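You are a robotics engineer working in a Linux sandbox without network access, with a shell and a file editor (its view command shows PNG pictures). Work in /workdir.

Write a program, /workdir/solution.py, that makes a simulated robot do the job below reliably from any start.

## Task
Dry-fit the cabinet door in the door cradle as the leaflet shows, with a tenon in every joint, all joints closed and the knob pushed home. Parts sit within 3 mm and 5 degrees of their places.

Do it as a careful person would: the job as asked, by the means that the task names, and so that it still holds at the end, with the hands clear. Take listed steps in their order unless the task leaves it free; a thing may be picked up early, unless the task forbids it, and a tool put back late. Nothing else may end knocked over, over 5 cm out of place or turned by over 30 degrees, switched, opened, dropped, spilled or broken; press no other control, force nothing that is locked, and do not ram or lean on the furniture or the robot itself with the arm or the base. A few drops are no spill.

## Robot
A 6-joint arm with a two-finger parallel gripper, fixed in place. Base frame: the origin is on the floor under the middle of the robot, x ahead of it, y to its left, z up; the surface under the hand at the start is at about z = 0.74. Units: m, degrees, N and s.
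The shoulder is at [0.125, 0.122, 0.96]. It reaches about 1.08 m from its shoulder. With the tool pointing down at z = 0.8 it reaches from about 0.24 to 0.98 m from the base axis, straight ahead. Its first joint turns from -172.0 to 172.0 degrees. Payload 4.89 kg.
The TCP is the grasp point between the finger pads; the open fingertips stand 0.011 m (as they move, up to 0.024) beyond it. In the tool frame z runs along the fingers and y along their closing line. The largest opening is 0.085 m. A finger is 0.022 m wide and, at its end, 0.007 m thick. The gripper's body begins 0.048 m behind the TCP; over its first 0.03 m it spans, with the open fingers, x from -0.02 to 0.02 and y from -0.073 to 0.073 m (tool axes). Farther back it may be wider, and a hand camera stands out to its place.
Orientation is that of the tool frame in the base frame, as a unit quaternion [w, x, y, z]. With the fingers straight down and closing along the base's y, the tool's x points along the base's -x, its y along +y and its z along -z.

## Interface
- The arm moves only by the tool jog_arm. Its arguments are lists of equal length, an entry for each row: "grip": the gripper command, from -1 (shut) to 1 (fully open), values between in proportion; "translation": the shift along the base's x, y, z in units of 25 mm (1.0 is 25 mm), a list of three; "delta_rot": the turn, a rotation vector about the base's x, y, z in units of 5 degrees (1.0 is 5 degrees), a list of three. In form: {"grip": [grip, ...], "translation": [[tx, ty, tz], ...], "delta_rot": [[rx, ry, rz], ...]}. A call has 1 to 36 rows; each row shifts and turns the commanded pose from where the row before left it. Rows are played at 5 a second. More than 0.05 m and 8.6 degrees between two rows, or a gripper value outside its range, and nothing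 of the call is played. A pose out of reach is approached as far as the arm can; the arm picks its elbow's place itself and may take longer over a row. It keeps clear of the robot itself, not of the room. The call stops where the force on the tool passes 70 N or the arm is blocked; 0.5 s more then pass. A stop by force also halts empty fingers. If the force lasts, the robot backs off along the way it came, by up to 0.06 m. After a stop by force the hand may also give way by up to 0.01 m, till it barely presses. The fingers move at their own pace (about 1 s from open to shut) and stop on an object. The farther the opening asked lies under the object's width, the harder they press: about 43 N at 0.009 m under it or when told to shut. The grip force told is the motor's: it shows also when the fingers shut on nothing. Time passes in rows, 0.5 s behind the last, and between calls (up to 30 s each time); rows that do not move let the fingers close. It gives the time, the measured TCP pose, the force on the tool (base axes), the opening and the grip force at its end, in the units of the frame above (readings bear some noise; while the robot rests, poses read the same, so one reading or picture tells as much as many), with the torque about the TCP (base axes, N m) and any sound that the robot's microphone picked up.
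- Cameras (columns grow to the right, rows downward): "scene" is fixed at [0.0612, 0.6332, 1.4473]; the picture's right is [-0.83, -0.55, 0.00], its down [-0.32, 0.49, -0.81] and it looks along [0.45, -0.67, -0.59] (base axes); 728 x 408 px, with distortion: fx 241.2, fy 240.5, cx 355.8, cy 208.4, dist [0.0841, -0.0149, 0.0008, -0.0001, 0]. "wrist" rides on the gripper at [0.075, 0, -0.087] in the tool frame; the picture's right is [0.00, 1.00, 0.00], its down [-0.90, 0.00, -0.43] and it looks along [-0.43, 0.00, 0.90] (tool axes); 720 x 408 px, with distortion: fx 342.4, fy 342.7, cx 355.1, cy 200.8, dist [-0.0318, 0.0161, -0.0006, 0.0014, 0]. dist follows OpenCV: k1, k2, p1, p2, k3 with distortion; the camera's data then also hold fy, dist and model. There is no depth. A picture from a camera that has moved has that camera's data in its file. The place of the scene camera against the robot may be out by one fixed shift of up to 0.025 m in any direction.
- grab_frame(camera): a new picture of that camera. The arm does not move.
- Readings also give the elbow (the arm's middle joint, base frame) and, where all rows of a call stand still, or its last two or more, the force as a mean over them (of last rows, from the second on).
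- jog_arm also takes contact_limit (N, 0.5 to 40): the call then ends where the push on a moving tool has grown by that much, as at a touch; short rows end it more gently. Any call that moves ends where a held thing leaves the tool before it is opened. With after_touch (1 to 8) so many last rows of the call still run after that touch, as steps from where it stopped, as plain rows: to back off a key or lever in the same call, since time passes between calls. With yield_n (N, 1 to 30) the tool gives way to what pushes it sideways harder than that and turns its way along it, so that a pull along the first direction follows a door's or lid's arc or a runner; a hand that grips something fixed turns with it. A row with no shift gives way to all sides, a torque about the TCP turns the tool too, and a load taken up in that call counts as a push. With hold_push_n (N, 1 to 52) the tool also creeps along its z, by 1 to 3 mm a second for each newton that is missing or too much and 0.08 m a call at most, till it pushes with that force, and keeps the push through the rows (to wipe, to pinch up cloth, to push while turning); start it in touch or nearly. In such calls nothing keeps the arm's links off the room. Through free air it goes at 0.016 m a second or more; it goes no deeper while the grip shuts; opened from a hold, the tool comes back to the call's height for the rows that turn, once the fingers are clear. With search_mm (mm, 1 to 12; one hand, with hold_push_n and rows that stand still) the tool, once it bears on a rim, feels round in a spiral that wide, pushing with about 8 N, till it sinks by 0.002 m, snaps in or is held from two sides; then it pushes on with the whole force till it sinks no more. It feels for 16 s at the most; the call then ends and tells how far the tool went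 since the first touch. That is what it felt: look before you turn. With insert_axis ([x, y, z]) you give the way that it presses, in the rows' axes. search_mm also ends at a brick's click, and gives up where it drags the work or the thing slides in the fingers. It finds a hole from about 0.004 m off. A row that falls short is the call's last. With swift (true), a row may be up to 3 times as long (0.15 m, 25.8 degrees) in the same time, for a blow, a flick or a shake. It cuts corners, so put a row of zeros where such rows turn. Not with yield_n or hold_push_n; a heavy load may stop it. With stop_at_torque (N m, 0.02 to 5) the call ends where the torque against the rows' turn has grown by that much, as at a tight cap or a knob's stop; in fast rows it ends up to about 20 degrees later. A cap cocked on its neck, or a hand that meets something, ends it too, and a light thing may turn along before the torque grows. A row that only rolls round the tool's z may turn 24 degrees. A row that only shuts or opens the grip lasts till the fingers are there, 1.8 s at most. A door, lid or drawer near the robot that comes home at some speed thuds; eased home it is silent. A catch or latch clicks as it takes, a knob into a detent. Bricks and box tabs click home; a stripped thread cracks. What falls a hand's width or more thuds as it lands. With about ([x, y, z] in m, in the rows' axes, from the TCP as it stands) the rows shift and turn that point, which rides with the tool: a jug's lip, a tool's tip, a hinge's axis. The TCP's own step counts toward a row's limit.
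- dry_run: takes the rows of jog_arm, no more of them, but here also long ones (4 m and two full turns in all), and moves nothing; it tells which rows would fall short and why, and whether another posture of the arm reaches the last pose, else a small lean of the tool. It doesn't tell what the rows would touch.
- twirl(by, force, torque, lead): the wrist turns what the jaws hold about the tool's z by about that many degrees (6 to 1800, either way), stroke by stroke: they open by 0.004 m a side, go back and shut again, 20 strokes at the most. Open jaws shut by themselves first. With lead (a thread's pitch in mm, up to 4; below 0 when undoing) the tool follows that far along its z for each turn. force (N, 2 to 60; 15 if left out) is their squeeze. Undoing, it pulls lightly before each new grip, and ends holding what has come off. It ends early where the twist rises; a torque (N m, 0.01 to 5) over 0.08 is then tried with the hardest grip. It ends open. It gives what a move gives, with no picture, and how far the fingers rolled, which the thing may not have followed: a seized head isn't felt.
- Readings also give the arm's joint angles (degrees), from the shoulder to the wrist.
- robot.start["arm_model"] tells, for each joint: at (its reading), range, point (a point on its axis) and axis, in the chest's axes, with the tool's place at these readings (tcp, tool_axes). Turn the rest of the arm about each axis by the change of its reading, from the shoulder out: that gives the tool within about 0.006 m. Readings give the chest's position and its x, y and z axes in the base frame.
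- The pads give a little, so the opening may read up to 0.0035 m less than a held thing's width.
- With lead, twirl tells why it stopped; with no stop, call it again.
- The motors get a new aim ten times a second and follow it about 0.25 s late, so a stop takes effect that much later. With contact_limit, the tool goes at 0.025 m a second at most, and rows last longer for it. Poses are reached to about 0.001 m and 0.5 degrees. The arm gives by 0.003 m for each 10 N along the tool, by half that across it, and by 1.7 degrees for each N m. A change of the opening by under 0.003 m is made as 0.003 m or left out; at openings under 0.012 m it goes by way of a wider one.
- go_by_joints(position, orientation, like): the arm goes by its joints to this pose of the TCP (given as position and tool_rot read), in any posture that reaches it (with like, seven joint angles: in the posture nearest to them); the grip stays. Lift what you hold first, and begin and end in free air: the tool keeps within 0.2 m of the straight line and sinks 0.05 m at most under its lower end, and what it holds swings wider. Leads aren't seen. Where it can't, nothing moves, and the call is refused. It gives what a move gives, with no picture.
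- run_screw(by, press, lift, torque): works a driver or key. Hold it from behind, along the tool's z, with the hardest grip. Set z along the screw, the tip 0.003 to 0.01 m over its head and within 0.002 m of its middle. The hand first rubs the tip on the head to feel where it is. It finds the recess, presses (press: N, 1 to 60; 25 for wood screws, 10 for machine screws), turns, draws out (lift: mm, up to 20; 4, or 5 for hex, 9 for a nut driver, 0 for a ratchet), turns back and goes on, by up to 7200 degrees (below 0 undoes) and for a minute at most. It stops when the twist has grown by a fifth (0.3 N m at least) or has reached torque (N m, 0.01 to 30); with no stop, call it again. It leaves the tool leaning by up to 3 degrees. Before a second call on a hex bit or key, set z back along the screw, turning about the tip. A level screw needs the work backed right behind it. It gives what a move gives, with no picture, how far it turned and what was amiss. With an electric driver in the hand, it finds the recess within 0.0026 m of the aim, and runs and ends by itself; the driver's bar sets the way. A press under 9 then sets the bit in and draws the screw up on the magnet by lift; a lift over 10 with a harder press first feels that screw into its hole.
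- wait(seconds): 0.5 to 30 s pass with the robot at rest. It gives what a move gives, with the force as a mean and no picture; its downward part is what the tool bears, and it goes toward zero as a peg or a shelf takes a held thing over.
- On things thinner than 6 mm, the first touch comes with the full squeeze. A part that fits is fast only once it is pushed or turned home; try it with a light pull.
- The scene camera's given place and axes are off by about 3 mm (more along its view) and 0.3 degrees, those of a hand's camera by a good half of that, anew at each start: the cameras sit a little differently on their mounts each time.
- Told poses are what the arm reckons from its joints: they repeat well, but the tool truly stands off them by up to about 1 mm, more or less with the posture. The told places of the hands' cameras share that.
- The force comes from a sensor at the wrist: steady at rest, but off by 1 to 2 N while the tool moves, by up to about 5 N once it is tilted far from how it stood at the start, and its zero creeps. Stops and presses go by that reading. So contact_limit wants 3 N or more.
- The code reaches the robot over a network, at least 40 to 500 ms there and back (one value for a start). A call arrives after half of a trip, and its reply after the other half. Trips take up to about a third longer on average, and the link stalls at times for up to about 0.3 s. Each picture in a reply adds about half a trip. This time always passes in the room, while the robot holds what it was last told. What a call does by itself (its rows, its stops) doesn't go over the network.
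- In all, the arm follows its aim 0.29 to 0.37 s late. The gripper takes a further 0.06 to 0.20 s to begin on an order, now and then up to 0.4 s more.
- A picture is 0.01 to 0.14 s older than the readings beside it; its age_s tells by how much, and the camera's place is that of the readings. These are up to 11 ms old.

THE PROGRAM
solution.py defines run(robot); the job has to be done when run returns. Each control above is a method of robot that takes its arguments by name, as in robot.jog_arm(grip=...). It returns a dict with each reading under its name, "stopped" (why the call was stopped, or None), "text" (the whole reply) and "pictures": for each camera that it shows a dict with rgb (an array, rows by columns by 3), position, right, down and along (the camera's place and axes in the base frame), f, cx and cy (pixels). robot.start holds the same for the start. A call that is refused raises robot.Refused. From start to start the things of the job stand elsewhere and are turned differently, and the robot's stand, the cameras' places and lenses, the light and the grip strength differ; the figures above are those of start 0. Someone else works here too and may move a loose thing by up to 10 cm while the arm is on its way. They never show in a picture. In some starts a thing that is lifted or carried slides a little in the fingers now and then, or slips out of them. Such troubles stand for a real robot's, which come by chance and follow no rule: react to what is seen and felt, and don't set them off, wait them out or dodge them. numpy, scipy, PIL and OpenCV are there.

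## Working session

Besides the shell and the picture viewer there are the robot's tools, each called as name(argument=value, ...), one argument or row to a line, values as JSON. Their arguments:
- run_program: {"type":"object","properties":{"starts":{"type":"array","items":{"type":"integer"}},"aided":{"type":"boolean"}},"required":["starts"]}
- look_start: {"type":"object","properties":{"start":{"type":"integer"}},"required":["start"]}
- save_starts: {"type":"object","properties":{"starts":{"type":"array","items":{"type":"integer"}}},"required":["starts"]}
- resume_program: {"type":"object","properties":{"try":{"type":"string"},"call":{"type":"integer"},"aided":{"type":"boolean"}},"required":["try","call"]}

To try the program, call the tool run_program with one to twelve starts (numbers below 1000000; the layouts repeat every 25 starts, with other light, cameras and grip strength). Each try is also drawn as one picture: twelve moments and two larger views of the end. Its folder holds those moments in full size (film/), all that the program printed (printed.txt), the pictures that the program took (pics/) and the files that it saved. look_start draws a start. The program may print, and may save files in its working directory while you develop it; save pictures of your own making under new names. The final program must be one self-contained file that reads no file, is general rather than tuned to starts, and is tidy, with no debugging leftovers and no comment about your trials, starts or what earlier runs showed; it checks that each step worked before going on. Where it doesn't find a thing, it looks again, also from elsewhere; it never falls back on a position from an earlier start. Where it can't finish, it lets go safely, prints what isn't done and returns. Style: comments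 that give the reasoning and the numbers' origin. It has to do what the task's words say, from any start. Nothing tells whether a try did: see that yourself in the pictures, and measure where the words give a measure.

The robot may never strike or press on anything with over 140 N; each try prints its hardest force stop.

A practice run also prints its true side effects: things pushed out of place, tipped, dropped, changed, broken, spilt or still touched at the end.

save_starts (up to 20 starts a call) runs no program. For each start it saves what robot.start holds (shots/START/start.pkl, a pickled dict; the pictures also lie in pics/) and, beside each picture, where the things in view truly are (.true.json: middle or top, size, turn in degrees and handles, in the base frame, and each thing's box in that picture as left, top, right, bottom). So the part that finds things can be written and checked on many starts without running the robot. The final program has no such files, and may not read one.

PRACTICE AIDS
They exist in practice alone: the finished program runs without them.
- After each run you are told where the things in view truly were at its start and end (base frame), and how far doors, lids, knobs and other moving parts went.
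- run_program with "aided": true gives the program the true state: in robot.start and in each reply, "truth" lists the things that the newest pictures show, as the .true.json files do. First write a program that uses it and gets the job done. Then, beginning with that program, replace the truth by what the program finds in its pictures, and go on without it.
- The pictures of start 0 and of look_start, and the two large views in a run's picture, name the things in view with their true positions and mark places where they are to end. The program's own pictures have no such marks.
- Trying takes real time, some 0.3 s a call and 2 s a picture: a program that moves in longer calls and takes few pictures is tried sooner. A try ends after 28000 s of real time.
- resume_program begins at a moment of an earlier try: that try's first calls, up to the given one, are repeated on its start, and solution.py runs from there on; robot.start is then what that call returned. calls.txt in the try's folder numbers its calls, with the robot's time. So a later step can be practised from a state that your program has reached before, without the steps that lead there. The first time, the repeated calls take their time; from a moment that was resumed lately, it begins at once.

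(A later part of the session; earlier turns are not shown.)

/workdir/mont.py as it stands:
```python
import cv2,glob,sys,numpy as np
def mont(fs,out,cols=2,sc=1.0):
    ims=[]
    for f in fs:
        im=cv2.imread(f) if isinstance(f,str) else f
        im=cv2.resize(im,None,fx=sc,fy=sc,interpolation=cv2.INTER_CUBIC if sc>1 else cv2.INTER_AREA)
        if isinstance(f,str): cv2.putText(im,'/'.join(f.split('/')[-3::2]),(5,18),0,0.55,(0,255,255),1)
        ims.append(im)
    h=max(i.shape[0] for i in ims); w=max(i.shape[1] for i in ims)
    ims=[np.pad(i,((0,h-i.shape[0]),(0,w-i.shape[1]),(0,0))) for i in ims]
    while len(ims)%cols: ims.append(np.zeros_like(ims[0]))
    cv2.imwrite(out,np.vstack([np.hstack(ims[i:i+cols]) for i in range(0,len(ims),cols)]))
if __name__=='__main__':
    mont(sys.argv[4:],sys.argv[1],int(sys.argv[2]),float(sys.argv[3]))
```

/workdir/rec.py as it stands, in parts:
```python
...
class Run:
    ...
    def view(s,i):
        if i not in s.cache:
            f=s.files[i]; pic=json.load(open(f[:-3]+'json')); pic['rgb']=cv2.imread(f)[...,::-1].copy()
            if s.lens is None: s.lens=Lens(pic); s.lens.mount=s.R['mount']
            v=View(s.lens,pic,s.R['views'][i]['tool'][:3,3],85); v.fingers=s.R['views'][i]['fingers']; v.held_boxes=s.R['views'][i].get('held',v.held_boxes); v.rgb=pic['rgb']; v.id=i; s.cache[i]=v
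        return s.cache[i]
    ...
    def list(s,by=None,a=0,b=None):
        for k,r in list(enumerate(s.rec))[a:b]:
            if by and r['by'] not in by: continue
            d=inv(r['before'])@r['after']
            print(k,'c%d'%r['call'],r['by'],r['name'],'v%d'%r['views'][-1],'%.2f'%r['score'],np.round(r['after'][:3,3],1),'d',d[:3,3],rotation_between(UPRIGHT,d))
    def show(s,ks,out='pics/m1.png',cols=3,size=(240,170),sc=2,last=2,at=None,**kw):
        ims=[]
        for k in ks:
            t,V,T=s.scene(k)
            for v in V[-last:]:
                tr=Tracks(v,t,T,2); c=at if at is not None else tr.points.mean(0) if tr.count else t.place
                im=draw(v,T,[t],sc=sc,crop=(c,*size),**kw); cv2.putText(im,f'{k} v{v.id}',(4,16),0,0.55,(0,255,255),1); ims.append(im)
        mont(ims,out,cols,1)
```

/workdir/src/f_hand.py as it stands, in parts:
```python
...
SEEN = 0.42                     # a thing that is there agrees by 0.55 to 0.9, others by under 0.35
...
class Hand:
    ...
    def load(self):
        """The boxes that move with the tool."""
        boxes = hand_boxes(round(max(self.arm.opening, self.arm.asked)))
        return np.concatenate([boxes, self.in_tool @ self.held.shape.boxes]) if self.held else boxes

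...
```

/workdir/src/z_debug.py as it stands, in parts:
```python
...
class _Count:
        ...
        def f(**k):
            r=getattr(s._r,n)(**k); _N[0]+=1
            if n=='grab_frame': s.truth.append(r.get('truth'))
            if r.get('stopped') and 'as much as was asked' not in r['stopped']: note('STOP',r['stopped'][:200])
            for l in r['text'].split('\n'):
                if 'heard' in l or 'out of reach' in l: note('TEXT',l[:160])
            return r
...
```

```bash
cd /workdir && grep -E "peg|failed|pinch" runs/052_start82/log.txt | cut -c1-140 | head -70; for s in 79 81 83; do echo; grep -E "peg" runs/052_start$s/log.txt | cut -c1-140; done
```

```text
1298 peg [0.14 2.83 -0.52] rocked 3.49 depth -0.65 [-0.41 -0.00 0.26] 0.95
1301 peg [-0.46 3.13 -0.62] rocked 3.82 depth -0.69 [-0.72 0.00 0.67] 0.95
1304 peg [0.54 2.93 -0.52] rocked 3.39 depth -0.46 [-1.00 0.00 0.19] 0.94
1307 peg [0.04 2.53 -0.32] rocked 3.00 depth -0.47 [-0.47 0.00 0.49] 0.90
1310 peg [-0.16 2.63 -1.32] rocked 3.15 depth -0.52 [-1.25 0.00 0.14] 0.90
1313 peg [-1.16 3.03 -1.22] rocked 3.55 depth -0.52 [-0.55 0.00 0.39] 0.92
1316 peg [-0.76 3.33 -1.42] rocked 3.77 depth -0.44 [-1.25 -0.00 0.26] 0.96
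1319 peg [-1.26 2.83 -1.32] rocked 3.36 depth -0.53 [-1.07 0.00 0.12] 0.89
1322 peg [-1.56 2.73 -1.42] rocked 3.25 depth -0.51 [-1.21 -0.00 0.49] 0.88
1325 peg [-2.46 2.33 -1.12] rocked 2.80 depth -0.46 [-1.01 -0.00 0.41] 0.90
1328 peg [-2.56 2.93 -0.52] rocked 3.32 depth -0.39 [-0.94 0.00 -0.07] 0.92
1331 peg [-3.56 2.44 -1.52] rocked 2.91 depth -0.47 [-0.98 0.00 1.19] 0.88
1334 peg [-3.96 2.94 -1.32] rocked 3.42 depth -0.48 [-1.05 0.00 0.16] 0.92
1337 peg [-4.16 2.94 -1.32] rocked 3.43 depth -0.49 [-1.26 -0.00 -0.25] 0.89
1340 peg [-4.96 2.54 -1.22] rocked 2.97 depth -0.44 [-0.88 -0.00 -0.37] 0.89
1343 peg [-5.16 3.04 -1.22] rocked 3.52 depth -0.49 [-0.58 -0.00 0.09] 0.88
1346 peg [-3.66 2.94 -2.02] rocked 3.39 depth -0.46 [-0.24 0.00 -0.01] 0.91
1349 peg [-4.66 2.54 -1.12] rocked 2.97 depth -0.44 [-0.63 0.00 0.71] 0.90
1352 peg [-3.96 2.44 -1.12] rocked 2.92 depth -0.49 [-0.47 -0.00 0.15] 0.87
1355 peg [-4.96 2.94 -0.92] rocked 3.46 depth -0.53 [-0.50 -0.00 -0.54] 0.91
1358 peg [-5.06 2.83 -0.12] rocked 3.24 depth -0.41 [-0.89 -0.00 -0.18] 0.88
1361 peg [-5.56 3.04 -2.22] rocked 3.38 depth -0.34 [-0.72 -0.00 -0.00] 0.91
1364 peg [-5.56 3.14 -2.22] rocked 3.53 depth -0.39 [-1.20 -0.00 -0.11] 0.92
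1367 peg [-6.46 2.84 -2.03] rocked 3.29 depth -0.45 [-1.56 -0.00 0.80] 0.89
1370 peg [-7.26 3.24 -1.23] rocked 3.71 depth -0.48 [-0.82 -0.00 -0.08] 0.92
1373 peg [-7.06 3.14 -2.13] rocked 3.61 depth -0.47 [-1.11 0.00 0.14] 0.93
1376 peg [-7.76 2.54 -2.23] rocked 2.96 depth -0.43 [-1.35 -0.00 -0.51] 0.88
1379 peg [-8.06 2.44 -2.33] rocked 2.86 depth -0.42 [-0.61 0.00 0.17] 0.88
1382 peg [-8.66 3.04 -2.23] rocked 3.47 depth -0.44 [-0.96 -0.00 -0.12] 0.93
1385 peg [-8.16 3.04 -3.53] rocked 3.48 depth -0.44 [-0.49 -0.00 0.27] 0.93
1388 peg [-8.06 3.14 -2.43] rocked 3.52 depth -0.38 [-0.79 0.00 -0.66] 0.90
1391 peg [-8.16 2.84 -2.63] rocked 3.21 depth -0.38 [-1.50 -0.00 0.22] 0.88
1394 peg [-8.86 2.84 -2.43] rocked 3.28 depth -0.45 [-0.78 -0.00 0.41] 0.92
1397 peg [-9.06 2.64 -2.53] rocked 3.08 depth -0.44 [-0.22 0.00 0.13] 0.89
1400 peg [-9.06 2.94 -3.63] rocked 3.41 depth -0.47 [-0.52 0.00 0.39] 0.88
1403 peg [-7.56 2.74 -2.63] rocked 3.13 depth -0.39 [-0.74 0.00 0.15] 0.87
1406 peg [-7.86 2.54 -1.73] rocked 2.99 depth -0.46 [-0.63 0.00 -0.66] 0.90
1409 peg [-8.36 2.84 -1.63] rocked 3.27 depth -0.43 [-1.09 -0.00 0.04] 0.90
1412 peg [-9.26 2.64 -1.63] rocked 3.14 depth -0.50 [-0.77 -0.00 0.27] 0.89
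1415 peg [-9.26 2.74 -1.63] rocked 3.24 depth -0.50 [-0.47 0.00 0.22] 0.88
1418 peg [-8.56 2.94 -1.83] rocked 3.36 depth -0.42 [-1.61 0.00 0.74] 0.89
1421 peg [-9.36 2.34 -1.63] rocked 2.85 depth -0.51 [-0.81 -0.00 -0.14] 0.90
1424 peg [-10.16 3.04 -1.83] rocked 3.46 depth -0.42 [-0.45 0.00 -0.41] 0.88
1427 peg [-8.56 2.54 -2.73] rocked 3.02 depth -0.49 [-0.98 0.00 -0.27] 0.89
1430 peg [-8.86 2.54 -2.83] rocked 3.05 depth -0.51 [-0.57 0.00 0.39] 0.89
1433 peg [-9.16 2.94 -3.13] rocked 3.35 depth -0.41 [-0.79 -0.00 0.14] 0.89
1436 peg [-8.66 3.04 -3.13] rocked 3.42 depth -0.38 [-0.43 -0.00 0.64] 0.93
1439 peg [-8.66 3.04 -3.23] rocked 3.41 depth -0.37 [-0.68 0.00 -0.03] 0.93
1442 peg [-8.26 3.14 -1.83] rocked 3.59 depth -0.45 [-0.90 0.00 0.72] 0.90
1443 failed the knob does not go in
1662 peg [-0.15 2.56 0.75] rocked 1.42 depth 1.14 [0.75 0.00 0.12] 0.97
1665 peg [0.05 4.36 0.76] rocked 3.49 depth 0.87 [-0.17 0.00 0.73] 0.94
1668 peg [-0.85 4.66 -0.24] rocked 5.20 depth -0.53 [0.81 0.00 1.19] 0.97
1671 peg [-0.55 3.46 0.96] rocked 2.76 depth 0.70 [-0.30 0.00 0.32] 0.90
1674 peg [-0.65 3.06 0.35] rocked 0.97 depth 2.09 [1.38 -0.00 2.38] 0.97
1677 peg [-0.45 5.16 0.66] rocked 2.84 depth 2.33 [-0.80 0.00 0.94] 0.97
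1680 peg [-0.85 5.56 0.46] rocked -0.27 depth 5.83 [0.03 0.00 0.30] 0.97
1683 peg [-0.55 9.26 0.56] rocked -0.05 depth 9.31 [-0.07 0.00 0.65] 0.96
1696 pinch 45.70 [0.57 -0.21 3.05]

908 peg [-0.38 2.38 -0.03] rocked 3.27 depth -0.89 [0.29 -0.00 -0.00] 0.94
911 peg [-0.38 2.18 -0.13] rocked 3.08 depth -0.90 [-0.02 -0.00 -0.18] 0.94
914 peg [-0.18 2.89 -0.93] rocked 3.84 depth -0.95 [0.22 0.00 0.14] 0.94
917 peg [-0.28 2.88 0.07] rocked 3.79 depth -0.90 [0.23 -0.00 -0.16] 0.95
920 peg [0.82 3.28 0.07] rocked 4.11 depth -0.82 [0.16 -0.00 -0.07] 0.94
923 peg [-0.27 2.18 1.57] rocked 1.85 depth 0.33 [0.34 -0.00 0.38] 0.95
926 peg [-0.08 4.08 1.57] rocked 3.57 depth 0.51 [-0.27 -0.00 0.44] 0.95
929 peg [-0.08 4.18 1.57] rocked 0.34 depth 3.84 [-0.15 0.00 0.13] 0.95
932 peg [-0.58 7.08 1.38] rocked 0.01 depth 7.07 [0.48 -0.00 -0.13] 0.95
935 peg [-0.08 10.48 1.50] rocked 0.39 depth 10.09 [-0.37 -0.00 -0.34] 0.96

945 peg [-0.01 2.76 -0.16] rocked 3.23 depth -0.47 [-0.04 -0.00 0.47] 0.97
948 peg [-0.11 2.16 -0.16] rocked 2.61 depth -0.45 [0.05 -0.00 0.06] 0.97
951 peg [-0.31 1.76 -0.47] rocked 2.03 depth -0.27 [-0.17 -0.00 1.85] 0.97
954 peg [-0.21 3.26 -0.36] rocked 3.51 depth -0.25 [0.33 -0.00 0.49] 0.98
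957 peg [-0.31 3.26 -0.16] rocked 2.99 depth 0.26 [0.40 -0.00 0.19] 0.98
960 peg [-0.71 4.06 0.14] rocked 3.55 depth 0.50 [0.53 -0.00 0.73] 0.98
963 peg [-0.41 3.66 0.04] rocked 0.45 depth 3.20 [0.24 0.00 0.27] 0.97
966 peg [-0.82 6.16 0.25] rocked 0.51 depth 5.65 [0.27 -0.00 0.40] 0.97
969 peg [-0.72 8.66 0.26] rocked 0.51 depth 8.14 [0.52 -0.00 0.25] 0.96

953 peg [-0.20 3.39 0.57] rocked 2.84 depth 0.54 [-0.47 -0.00 0.33] 0.90
956 peg [-0.50 3.18 0.17] rocked 3.04 depth 0.15 [0.79 -0.00 -0.40] 0.91
959 peg [-0.20 3.28 0.17] rocked 3.04 depth 0.24 [-0.42 -0.00 -0.54] 0.92
962 peg [0.39 2.98 -0.23] rocked 2.90 depth 0.09 [0.12 -0.00 -0.21] 0.91
965 peg [0.10 2.59 0.67] rocked 0.70 depth 1.89 [0.28 0.00 -0.79] 0.91
968 peg [0.30 5.79 0.97] rocked 0.92 depth 4.86 [0.14 0.00 -0.85] 0.91
971 peg [0.40 7.79 0.87] rocked 1.52 depth 6.27 [-0.73 -0.00 -0.82] 0.92
974 peg [0.40 9.99 0.86] rocked 0.95 depth 9.03 [0.73 0.00 -0.64] 0.93
```

```bash
cd /workdir && awk '$1>=990 || $1=="EXC"' runs/052_start80/log.txt | cut -c1-170 | head -120
```

```text
993 hunt 0.92
993 make_out [248.67 293.37]
993 found panel [609.19 -64.39 743.25] [0.00 -1.00 -0.00] 0.65
993 plan last panel inf None
993 park panel 0.00 [953.78 164.80 810.00] [0.00 0.00 -1.00]
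1013 grip 7.90 6.00 [-0.64 -1.00 0.31]
1021 hold 0.48 0.56 [-0.00 0.15 -0.25] [-0.10 0.06 0.02]
1025 hold 0.48 0.57 [4.84 0.20 14.94] [-0.18 1.53 -0.08]
1029 hold 0.56 0.59 [-0.84 -0.11 -0.35] [0.08 -0.31 -0.10]
1033 hold 0.56 0.58 [-0.34 -0.12 -0.18] [0.26 -0.15 0.12]
1037 hold 0.54 0.57 [0.00 -0.68 -0.06] [0.74 0.08 -0.10]
1041 hold 0.53 0.56 [0.04 -0.17 -0.07] [0.24 -0.03 0.11]
1044 plan last panel 3.71 [15.00 -52.59 6.00 1.53]
1057 bore at door False
1064 lost panel [957.81 163.83 838.19]
1082 holder [0.31 0.29 0.23 0.26 0.24 0.15 0.22 0.25 0.26 0.21 0.21 0.22 0.20 0.17 0.19 0.14 0.15 0.16 0.19 0.20 0.22 0.22 0.16 0.22 0.19 0.25 0.22 0.20 0.21 0.23 0.17 0.
1082 holder [0.21 0.22] [960.10 164.04 810.66]
1082 hunt 1.08
1082 guess [959.82 171.04 817.63] [0.21 -0.08 -0.97]
1098 hunt 1.31
1098 make_out [265.61 -114.97]
1098 found panel [960.17 171.12 818.45] [-0.21 -0.08 0.97] 0.64
1098 plan last panel 5.32 [15.00 -52.59 6.00 1.53]
1118 bore at door False
1140 grip 6.00 6.00 [0.96 1.15 0.42]
1147 hold 0.45 0.64 [-3.20 0.27 16.33] [-0.03 2.06 0.14]
1155 probe [861.60 -161.10 1027.80] [-0.17 0.16 0.67]
1156 probe [861.00 -161.30 1025.70] [0.05 0.02 -0.39]
1157 probe [860.90 -161.20 1024.00] [-0.13 -0.01 -0.65]
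1158 probe [861.20 -161.30 1022.70] [-0.31 -0.22 -0.83]
1159 down 50.37 [1.20 3.40 2.40] True
1161 hold 0.32 0.36 [0.06 -0.81 -0.09] [-0.05 0.00 0.07]
1164 down 25.97 [0.60 3.30 0.70] True
1166 hold 0.29 0.38 [-0.12 0.98 -0.10] [0.05 0.01 -0.05]
1169 down 20.24 [0.80 0.60 1.10] True
1171 hold 0.33 0.32 [-0.16 -0.06 -0.06] [0.01 -0.00 -0.04]
1174 down -7.14 [0.60 0.10 4.00] False
1182 check 0.36 [0.29 0.81 -0.41] [-0.20 -1.04 1.05]
1182 plan first upper tenon 7.83 [22.50 -18.88 8.00 -5.58]
1192 bore at door False
1212 grip 7.90 8.00 [0.46 -0.54 0.10]
1219 hold 0.69 0.76 [0.13 -0.01 0.11] [-0.05 0.00 0.03]
1228 probe [859.90 31.10 960.20] [0.07 0.35 0.33]
1229 probe [859.90 31.00 958.40] [-0.22 0.34 0.13]
1230 probe [859.70 31.10 956.80] [0.13 0.28 -0.19]
1231 probe [859.90 30.90 955.80] [0.30 0.42 -0.24]
1232 down 0.47 [1.20 -0.30 0.80] True
1242 check 0.73 [0.39 -0.13 1.11] [-0.09 -0.30 -0.24]
1242 plan middle upper tenon 9.61 [-30.00 -19.74 8.00 -6.98]
1249 bore at door False
1264 grip 7.90 8.00 [0.00 0.22 -0.38]
1269 hold 0.61 0.64 [0.17 0.26 0.13] [-0.14 0.08 0.11]
1277 probe [860.60 -92.60 959.20] [-0.19 0.02 0.24]
1278 probe [860.20 -92.60 957.70] [-0.16 0.20 0.42]
1279 probe [860.20 -92.70 956.70] [-0.30 -0.05 0.52]
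1280 probe [860.40 -92.70 954.60] [-0.25 0.10 0.32]
1281 down -0.18 [0.80 -0.10 1.80] True
1289 check 0.75 [0.21 -0.34 0.23] [-0.05 0.00 -0.18]
1289 plan last upper tenon inf None
1289 park tenon 0.00 [690.07 -229.99 760.00] [0.00 0.00 1.00]
1304 grip 22.10 22.00 [-0.37 -0.14 0.17]
1310 hold 0.75 0.75 [0.15 0.18 -0.20] [0.68 0.11 0.12]
1313 probe [682.40 -229.50 791.30] [-0.17 -0.14 -0.12]
1314 probe [682.40 -229.50 790.40] [-0.08 -0.17 -0.15]
1315 probe [682.20 -229.80 789.50] [0.08 -0.27 -0.15]
1316 probe [682.20 -229.80 789.10] [0.23 -0.22 1.34]
1317 probe [682.10 -229.90 789.10] [0.29 -0.17 2.64]
1319 plan last upper tenon 5.35 [-0.00 -17.90 8.00 -0.00]
1329 failed  ~~~~~~~~~~~~^^^^^^
  File "solution.py", line 2395, in _fl
    def _fl(self,seat): _SNAPS.append(_snap(self)); return _adv(self,seat)
                                                           ~~~~^^^^^^^^^^^
  File "solution.py", line 2280, in advance
    elif self.fetch(seat):
         ~~~~~~~~~~^^^^^^
  File "solution.py", line 2112, in fetch
    self.sight(seat, self.entry(seat) @ self.symmetry @ grasp.tool)
    ~~~~~~~~~~^^^^^^^^^^^^^^^^^^^^^^^^^^^^^^^^^^^^^^^^^^^^^^^^^^^^^
  File "solution.py", line 2132, in sight
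    raise Failed(f"the {guide.shape.name} that is to take the {seat.name} does not show")
<run_path>.Failed: the end rail that is to take the last upper tenon does not show
```

```bash
cd /workdir && cat dev.py | head -60; cat > t1.py <<'E'
from rec import *
r=Run('052_start80')
ks=[k for k,x in enumerate(r.rec) if x['held'] and x['name']=='panel']
seen={}
for k in ks: seen.setdefault(r.rec[k]['views'][-1],[]).append(k)
print({v:(r.rec[k[0]]['call'],len(k)) for v,k in seen.items()})
ims=[]
for v in list(seen)[:1]+list(seen)[-10:-8]+list(seen)[-4:-3]:
    V=r.view(v); im=V.rgb[:,200:520,::-1].copy(); im=cv2.resize(im,None,fx=1.5,fy=1.5,interpolation=cv2.INTER_CUBIC); cv2.putText(im,str(r.rec[seen[v][0]]['call']),(4,16),0,0.55,(0,255,255),1); ims.append(im)
cv2.imwrite('pics/m1.png',np.hstack(ims))
E
python3 t1.py
```

```text
import pickle,glob,cv2,numpy as np,sys,time
def load(files=None):
    g={'note':lambda *a:None}
    src=''.join(open(f).read() for f in sorted(glob.glob('/workdir/src/[a-y]_*.py')))
    exec(compile(src,'solution_src','exec'),g); open('/tmp/solution_src','w').write(src); return g
globals().update({k:v for k,v in load().items() if not k.startswith('__')})
from mont import mont
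def old_views(run):
    S=pickle.load(open(f'/workdir/runs/{run}/shots.pkl','rb')); S=[s for s in S if s['pic']['rgb'].shape[1]==720]; lens=Lens(S[0]['pic']); V=[]
    for s in S:
        v=View(lens,s['pic'],np.array(s['last']['position'])*1000,s['last']['grip_width']*1000); v.rgb=s['pic']['rgb']; v.truth=s['rd'].get('truth'); v.tag=s['tag']; V.append(v)
    return V
def draw(v,things,only=None,sc=2,crop=None,fingers=False,gamma=0.75,dots=True):
    im=cv2.resize(v.rgb[...,::-1],None,fx=sc,fy=sc,interpolation=cv2.INTER_CUBIC); im=(255*(im/255.)**gamma).astype(np.uint8)
    for t in (things if only is None else only) if dots else []:
        tr=Tracks(v,t,things,2)
        if not tr.count: continue
        o,s=tr.nearest(2)
        for u,q in zip(tr.pixels,s*np.exp(-0.5*(o/0.8)**2)): cv2.circle(im,tuple(((u+.5)*sc-.5).round().astype(int)),1,(0,255,0) if q>0.4 else (0,0,255),-1)
    if fingers:
        for b in v.fingers: cv2.polylines(im,[cv2.convexHull((v.project(corners(b))*sc).astype(np.int32))],True,(255,255,0),1)
    if crop is not None:
        u=v.project(np.array([crop[0]],float))[0]; w,h=crop[1:]; x=int(np.clip(u[0]-w/2,0,720-w)*sc); y=int(np.clip(u[1]-h/2,0,408-h)*sc); im=im[y:y+int(h*sc),x:x+int(w*sc)]
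    return im
def ps(p):
    r=rotation_between(turn(z=heading(p)),p)
    return '(%.2f %.2f %.2f yaw %.2f tilt %.2f %.2f)'%(*p[:3,3],heading(p),r[0],r[1])
np.set_printoptions(precision=2,suppress=True,linewidth=150)
{119: (651, 16), 188: (1021, 19), 189: (1025, 19), 190: (1029, 19), 191: (1033, 19), 192: (1037, 19), 193: (1041, 19), 217: (1147, 17), 218: (1161, 17), 219: (1166, 17), 220: (1171, 17)}
```

View /workdir/pics/m1.png

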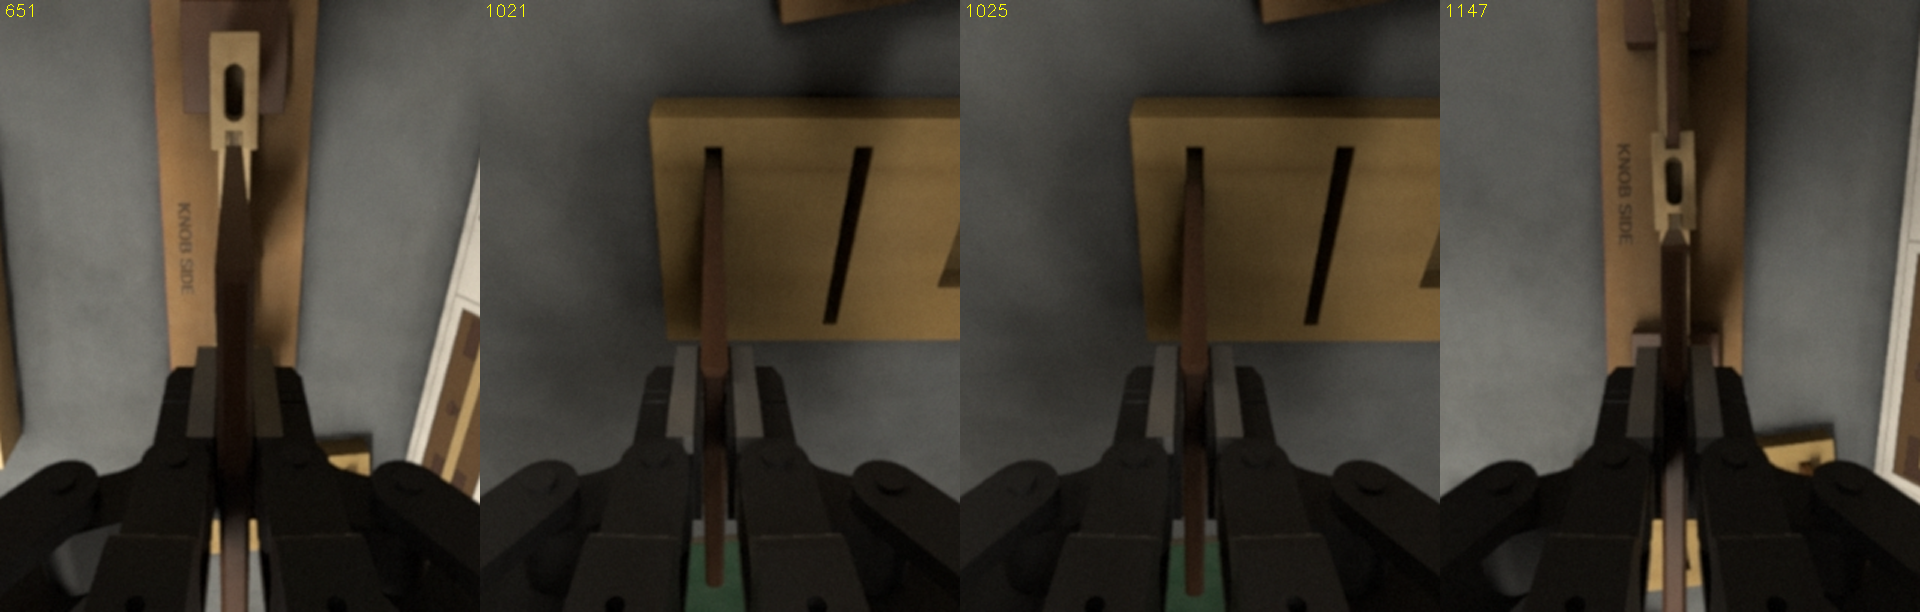

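```bash
cd /workdir && cat > t2.py <<'E'
from rec import *
import sys
rows=[]
for d in sorted(glob.glob('/workdir/runs/0[3-5]*_start*')):
    if not os.path.exists(d+'/rec.pkl'): continue
    R=pickle.load(open(d+'/rec.pkl','rb'))
    if not R.get('truth') or not R['truth'][-1]: continue
    seen={}
    for k,x in enumerate(R['rec']):
        if x.get('held') and x['name']=='panel': seen.setdefault(x['views'][-1],[]).append(k)
    for v,ks in seen.items():
        x=R['rec'][ks[0]]; tr=R['truth'][v] if v<len(R['truth']) else None
        if not tr: continue
        if not rows: print([t for t in (tr if isinstance(tr,list) else tr.values()) if 'panel' in str(t)][:1])
        rows.append((os.path.basename(d),v,ks,x['call']))
print(len(rows)); pickle.dump(rows,open('panel_rows.pkl','wb'))
E
python3 t2.py
```

```text
[{'name': 'walnut door panel', 'centre': [0.76, -0.035, 1.009], 'size': [0.095, 0.006, 0.124], 'yaw': -90.0, 'tilt': 0, 'foot_top_z': [0.947, 1.071]}]
95
```

```bash
cd /workdir && cat > t3.py <<'E'
from rec import *
rows=pickle.load(open('panel_rows.pkl','rb')); cache={}
for d,v,ks,call in rows:
    R=cache.setdefault(d,None) or pickle.load(open(f'runs/{d}/rec.pkl','rb')); cache[d]=R
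    x=R['rec'][ks[0]]; P=[t for t in R['truth'][v] if 'panel' in t['name'] and 'stand' not in t['name']]
    if not P: continue
    t=min(P,key=lambda t:norm(np.array(t['centre'])*1000-x['before'][:3,3])); c=np.array(t['centre'])*1000
    best=max((R['rec'][k] for k in ks[1:]),key=lambda r:r['score']) if len(ks)>1 else x
    ch=best if best['score']>max(x['score']+0.08,SEEN) else x
    e=(c-x['before'][:3,3])@x['before'][:3,:3]; f=(c-ch['after'][:3,3])@x['before'][:3,:3]
    if abs(e).max()>2 or abs(f).max()>2 or t['tilt']>1:
        print(d,call,'n',len(ks),'true-exp',e.round(1),'true-est',f.round(1),'tilt',t['tilt'],'est %.1f'%np.degrees(np.arcsin(ch['after'][2,0])),'%.2f %.2f'%(x['score'],best['score']))
E
python3 t3.py
```

```text
030_start35 607 n 16 true-exp [-0.2  0.3 -6.7] true-est [ 1.   0.  -0.4] tilt 1 est -0.2 0.60 0.77
031_start50 587 n 16 true-exp [ 0.6  0.  -6.7] true-est [ 0.2 -0.3  0.2] tilt 0 est -0.2 0.65 0.77
035_start26 170 n 16 true-exp [ 0.4 -0.3 16.4] true-est [-0.4 -0.3 -0.3] tilt 0 est -0.3 0.62 0.80
035_start34 172 n 16 true-exp [  1.4  -0.5 -15.7] true-est [ 1.  -0.5 -0.2] tilt 0 est -0.3 0.63 0.83
035_start34 433 n 15 true-exp [  0.3  -0.4 -14.6] true-est [ 1.5 -0.4  1.1] tilt 180 est 0.0 0.69 0.89
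035_start34 437 n 15 true-exp [-0.4 -0.2  1.9] true-est [-3.8  0.2  2.1] tilt 180 est 2.7 0.77 0.85
038_start25 458 n 12 true-exp [ 9.3  4.8 15.5] true-est [11.3  4.4  1.3] tilt 4 est -1.8 0.50 0.75
038_start25 462 n 12 true-exp [11.8  1.4  2. ] true-est [11.8  1.8  2. ] tilt 4 est -0.1 0.81 0.83
038_start36 907 n 12 true-exp [  1.5   4.4 -15.5] true-est [ 7.2  4.5 -9.4] tilt 5 est -5.5 0.36 0.61
038_start36 911 n 12 true-exp [ 7.6  4.7 -8.6] true-est [ 8.5  4.6 -3.9] tilt 7 est -1.2 0.57 0.66
042_start29 579 n 16 true-exp [ -0.3   0.4 -22.3] true-est [-0.1  0.2 -1. ] tilt 0 est -0.4 0.61 0.83
042_start57 713 n 16 true-exp [  0.9   0.2 -22.5] true-est [ 1.2 -0.  -0.8] tilt 0 est -1.5 0.59 0.83
046_start50 968 n 12 true-exp [ 1.9  4.8 12. ] true-est [1.1 4.6 1.4] tilt 175 est 0.4 0.50 0.59
046_start50 1421 n 15 true-exp [-12.2   0.4  -1.3] true-est [-10.5   0.5  -7. ] tilt 179 est -5.6 0.57 0.71
047_start50 1163 n 12 true-exp [-0.4  4.2 14.1] true-est [-1.2  2.6 -0.4] tilt 4 est 1.5 0.62 0.91
047_start50 1179 n 12 true-exp [-1.4  2.  -0.9] true-est [-1.4  2.1 -0.8] tilt 1 est -0.2 0.84 0.84
048_start77 707 n 16 true-exp [  0.8   0.1 -15.3] true-est [ 0.6 -0.2 -0.4] tilt 1 est -0.4 0.51 0.82
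048_start78 544 n 16 true-exp [-0.5  0.3 -4.1] true-est [-1.3  0.3 -3.8] tilt 1 est 0.0 0.71 0.76
048_start78 559 n 16 true-exp [-1.7  0.8 -4.1] true-est [-1.7  0.7 -3.9] tilt 0 est 0.3 0.61 0.64
048_start78 564 n 16 true-exp [-0.9  0.3 -3.7] true-est [-1.   0.2 -3.4] tilt 0 est 0.3 0.59 0.67
048_start78 569 n 16 true-exp [-1.1  0.3 -3.4] true-est [-1.1  0.4 -3.3] tilt 0 est 0.3 0.58 0.64
048_start78 574 n 16 true-exp [-1.2  0.6 -3.2] true-est [-1.3  0.6 -3. ] tilt 0 est 0.3 0.61 0.64
048_start78 579 n 16 true-exp [-1.7  0.6 -2.9] true-est [-1.7  0.6 -2.7] tilt 0 est 0.1 0.63 0.65
048_start78 584 n 16 true-exp [-1.2 -0.1 -2.9] true-est [-1.3 -0.2 -2.8] tilt 0 est 0.1 0.59 0.65
048_start78 589 n 16 true-exp [-1.7 -0.1 -2.6] true-est [-1.9  0.  -2.5] tilt 0 est 0.1 0.63 0.65
048_start78 599 n 16 true-exp [-2.  -0.3 -2.3] true-est [-1.7 -0.2 -2. ] tilt 1 est -0.3 0.63 0.70
050_start75 1023 n 19 true-exp [ -3.   -0.8 -14.2] true-est [-0.2 -0.8 -0.6] tilt 177 est -2.5 0.47 0.87
050_start75 1027 n 19 true-exp [-0.2 -0.8  0.3] true-est [-0.3 -0.8  0.2] tilt 180 est 0.7 0.87 0.87
050_start75 1071 n 16 true-exp [-0.2 -0.8 -0.6] true-est [-0.4 -0.8 -0.4] tilt 180 est 0.3 0.74 0.75
052_start80 1021 n 19 true-exp [-3.8  0.3 23.1] true-est [-3.9  0.1 23.3] tilt 6 est 0.2 0.48 0.56
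052_start80 1025 n 19 true-exp [-5.5 -0.1 21.4] true-est [-6.2 -0.3  5.7] tilt 8 est 1.8 0.48 0.57
052_start80 1029 n 19 true-exp [-6.3 -0.6  4.5] true-est [-5.6 -0.5  5. ] tilt 10 est -0.5 0.56 0.59
052_start80 1033 n 19 true-exp [-6.9 -0.4  4.9] true-est [-6.6 -0.3  5.1] tilt 11 est 0.2 0.56 0.58
052_start80 1037 n 19 true-exp [-6.3 -0.4  4.1] true-est [-6.3  0.3  4.2] tilt 11 est 0.3 0.54 0.57
052_start80 1041 n 19 true-exp [-7.2  1.   4.5] true-est [-7.2  1.1  4.6] tilt 12 est -0.2 0.53 0.56
052_start80 1147 n 17 true-exp [  6.1  -0.4 -21.6] true-est [ 7.3 -0.6 -5. ] tilt 0 est -2.2 0.45 0.64
052_start80 1161 n 17 true-exp [34.  -0.4 26.6] true-est [34.1  0.4 26.5] tilt 52 est -0.1 0.32 0.36
052_start80 1166 n 17 true-exp [34.2  0.5 36.6] true-est [34.1 -0.5 36.5] tilt 64 est -0.7 0.29 0.38
052_start80 1171 n 17 true-exp [34.2 -0.1 37.2] true-est [34.1 -0.1 37.2] tilt 64 est -0.7 0.33 0.32
```

```bash
cd /workdir && cat > t4.py <<'E'
from rec import *
names=set(); n=0
for d in sorted(glob.glob('/workdir/runs/0[3-5]*_start*')):
    if not os.path.exists(d+'/rec.pkl'): continue
    R=pickle.load(open(d+'/rec.pkl','rb'))
    if not R.get('truth') or not R['truth'][-1]: continue
    seen={}
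    for k,x in enumerate(R['rec']):
        if x.get('held') and x['name']!='panel' and x['by'] in('trial','check_hold'): seen.setdefault(x['views'][-1],[]).append(k)
    for v,ks in seen.items():
        x=R['rec'][ks[0]]; tr=R['truth'][v] if v<len(R['truth']) else None
        if not tr: continue
        key=x['name'].split()[-1]
        P=[t for t in tr if key in t['name'] and 'block' not in t['name']]
        if not P: continue
        t=min(P,key=lambda t:norm(np.array(t['centre'])*1000-x['before'][:3,3])); c=np.array(t['centre'])*1000
        best=max((R['rec'][k] for k in ks[1:]),key=lambda r:r['score']) if len(ks)>1 else x
        ch=best if best['score']>max(x['score']+0.08,SEEN) else x
        e=(c-x['before'][:3,3]); f=(c-ch['after'][:3,3]); n+=1
        if abs(f).max()>2.2 and abs(f).max()<60:
            print(os.path.basename(d),x['call'],x['name'],'true-exp',e.round(1),'true-est',f.round(1),'tilt',t['tilt'],'up',x['before'][2,:3].round(1),'%.2f %.2f'%(x['score'],best['score']))
print(n)
E
python3 t4.py
```

```text
038_start25 605 bored stile true-exp [-0.4  0.1 -3.5] true-est [-0.6 -0.1 -3.5] tilt 90 up [-1.  0. -0.] 0.93 0.95
039_start27 234 knob true-exp [2.7 0.6 0.8] true-est [2.3 1.1 0.8] tilt 70 up [-0.9  0.   0.3] 0.26 0.32
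039_start36 521 knob true-exp [-0.8  1.9 -2.3] true-est [-0.9  0.9 -2.4] tilt 73 up [-1.  -0.   0.3] 0.29 0.42
048_start78 1414 knob true-exp [ 1.  -0.1  0.4] true-est [ 3.3 -1.6 -2.8] tilt 91 up [1. 0. 0.] 0.61 0.74
052_start80 150 plain stile true-exp [ -3.6  -0.4 -22.4] true-est [-6.2 -2.2  2.5] tilt 10 up [-0.   0.2  1. ] 0.31 0.66
052_start80 164 plain stile true-exp [-6.5 -3.3 14.7] true-est [-6.7 -4.   2.6] tilt 0 up [0. 0. 1.] 0.42 0.55
052_start80 169 plain stile true-exp [-7.  -3.6  3.2] true-est [-7.  -3.6  2.6] tilt 0 up [ 0. -0.  1.] 0.61 0.66
052_start80 174 plain stile true-exp [-7.5 -3.4  2.3] true-est [-7.5 -3.2  1.9] tilt 0 up [ 0. -0.  1.] 0.59 0.63
052_start80 179 plain stile true-exp [-7.7 -2.9  2.4] true-est [-7.7 -2.9  2.1] tilt 0 up [ 0. -0.  1.] 0.60 0.64
052_start80 184 plain stile true-exp [-7.  -3.2  2. ] true-est [-7.  -3.1  1.8] tilt 0 up [ 0. -0.  1.] 0.60 0.65
052_start80 189 plain stile true-exp [-7.6 -2.5  1.9] true-est [-7.6 -2.2  1.6] tilt 0 up [ 0. -0.  1.] 0.61 0.65
052_start80 194 plain stile true-exp [-6.8 -2.7  1.5] true-est [-6.8 -2.6  1.3] tilt 0 up [ 0. -0.  1.] 0.64 0.66
052_start80 202 plain stile true-exp [-6.6 -3.9  1.2] true-est [-6.5 -3.9  1. ] tilt 1 up [-0. -0.  1.] 0.60 0.61
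489
```

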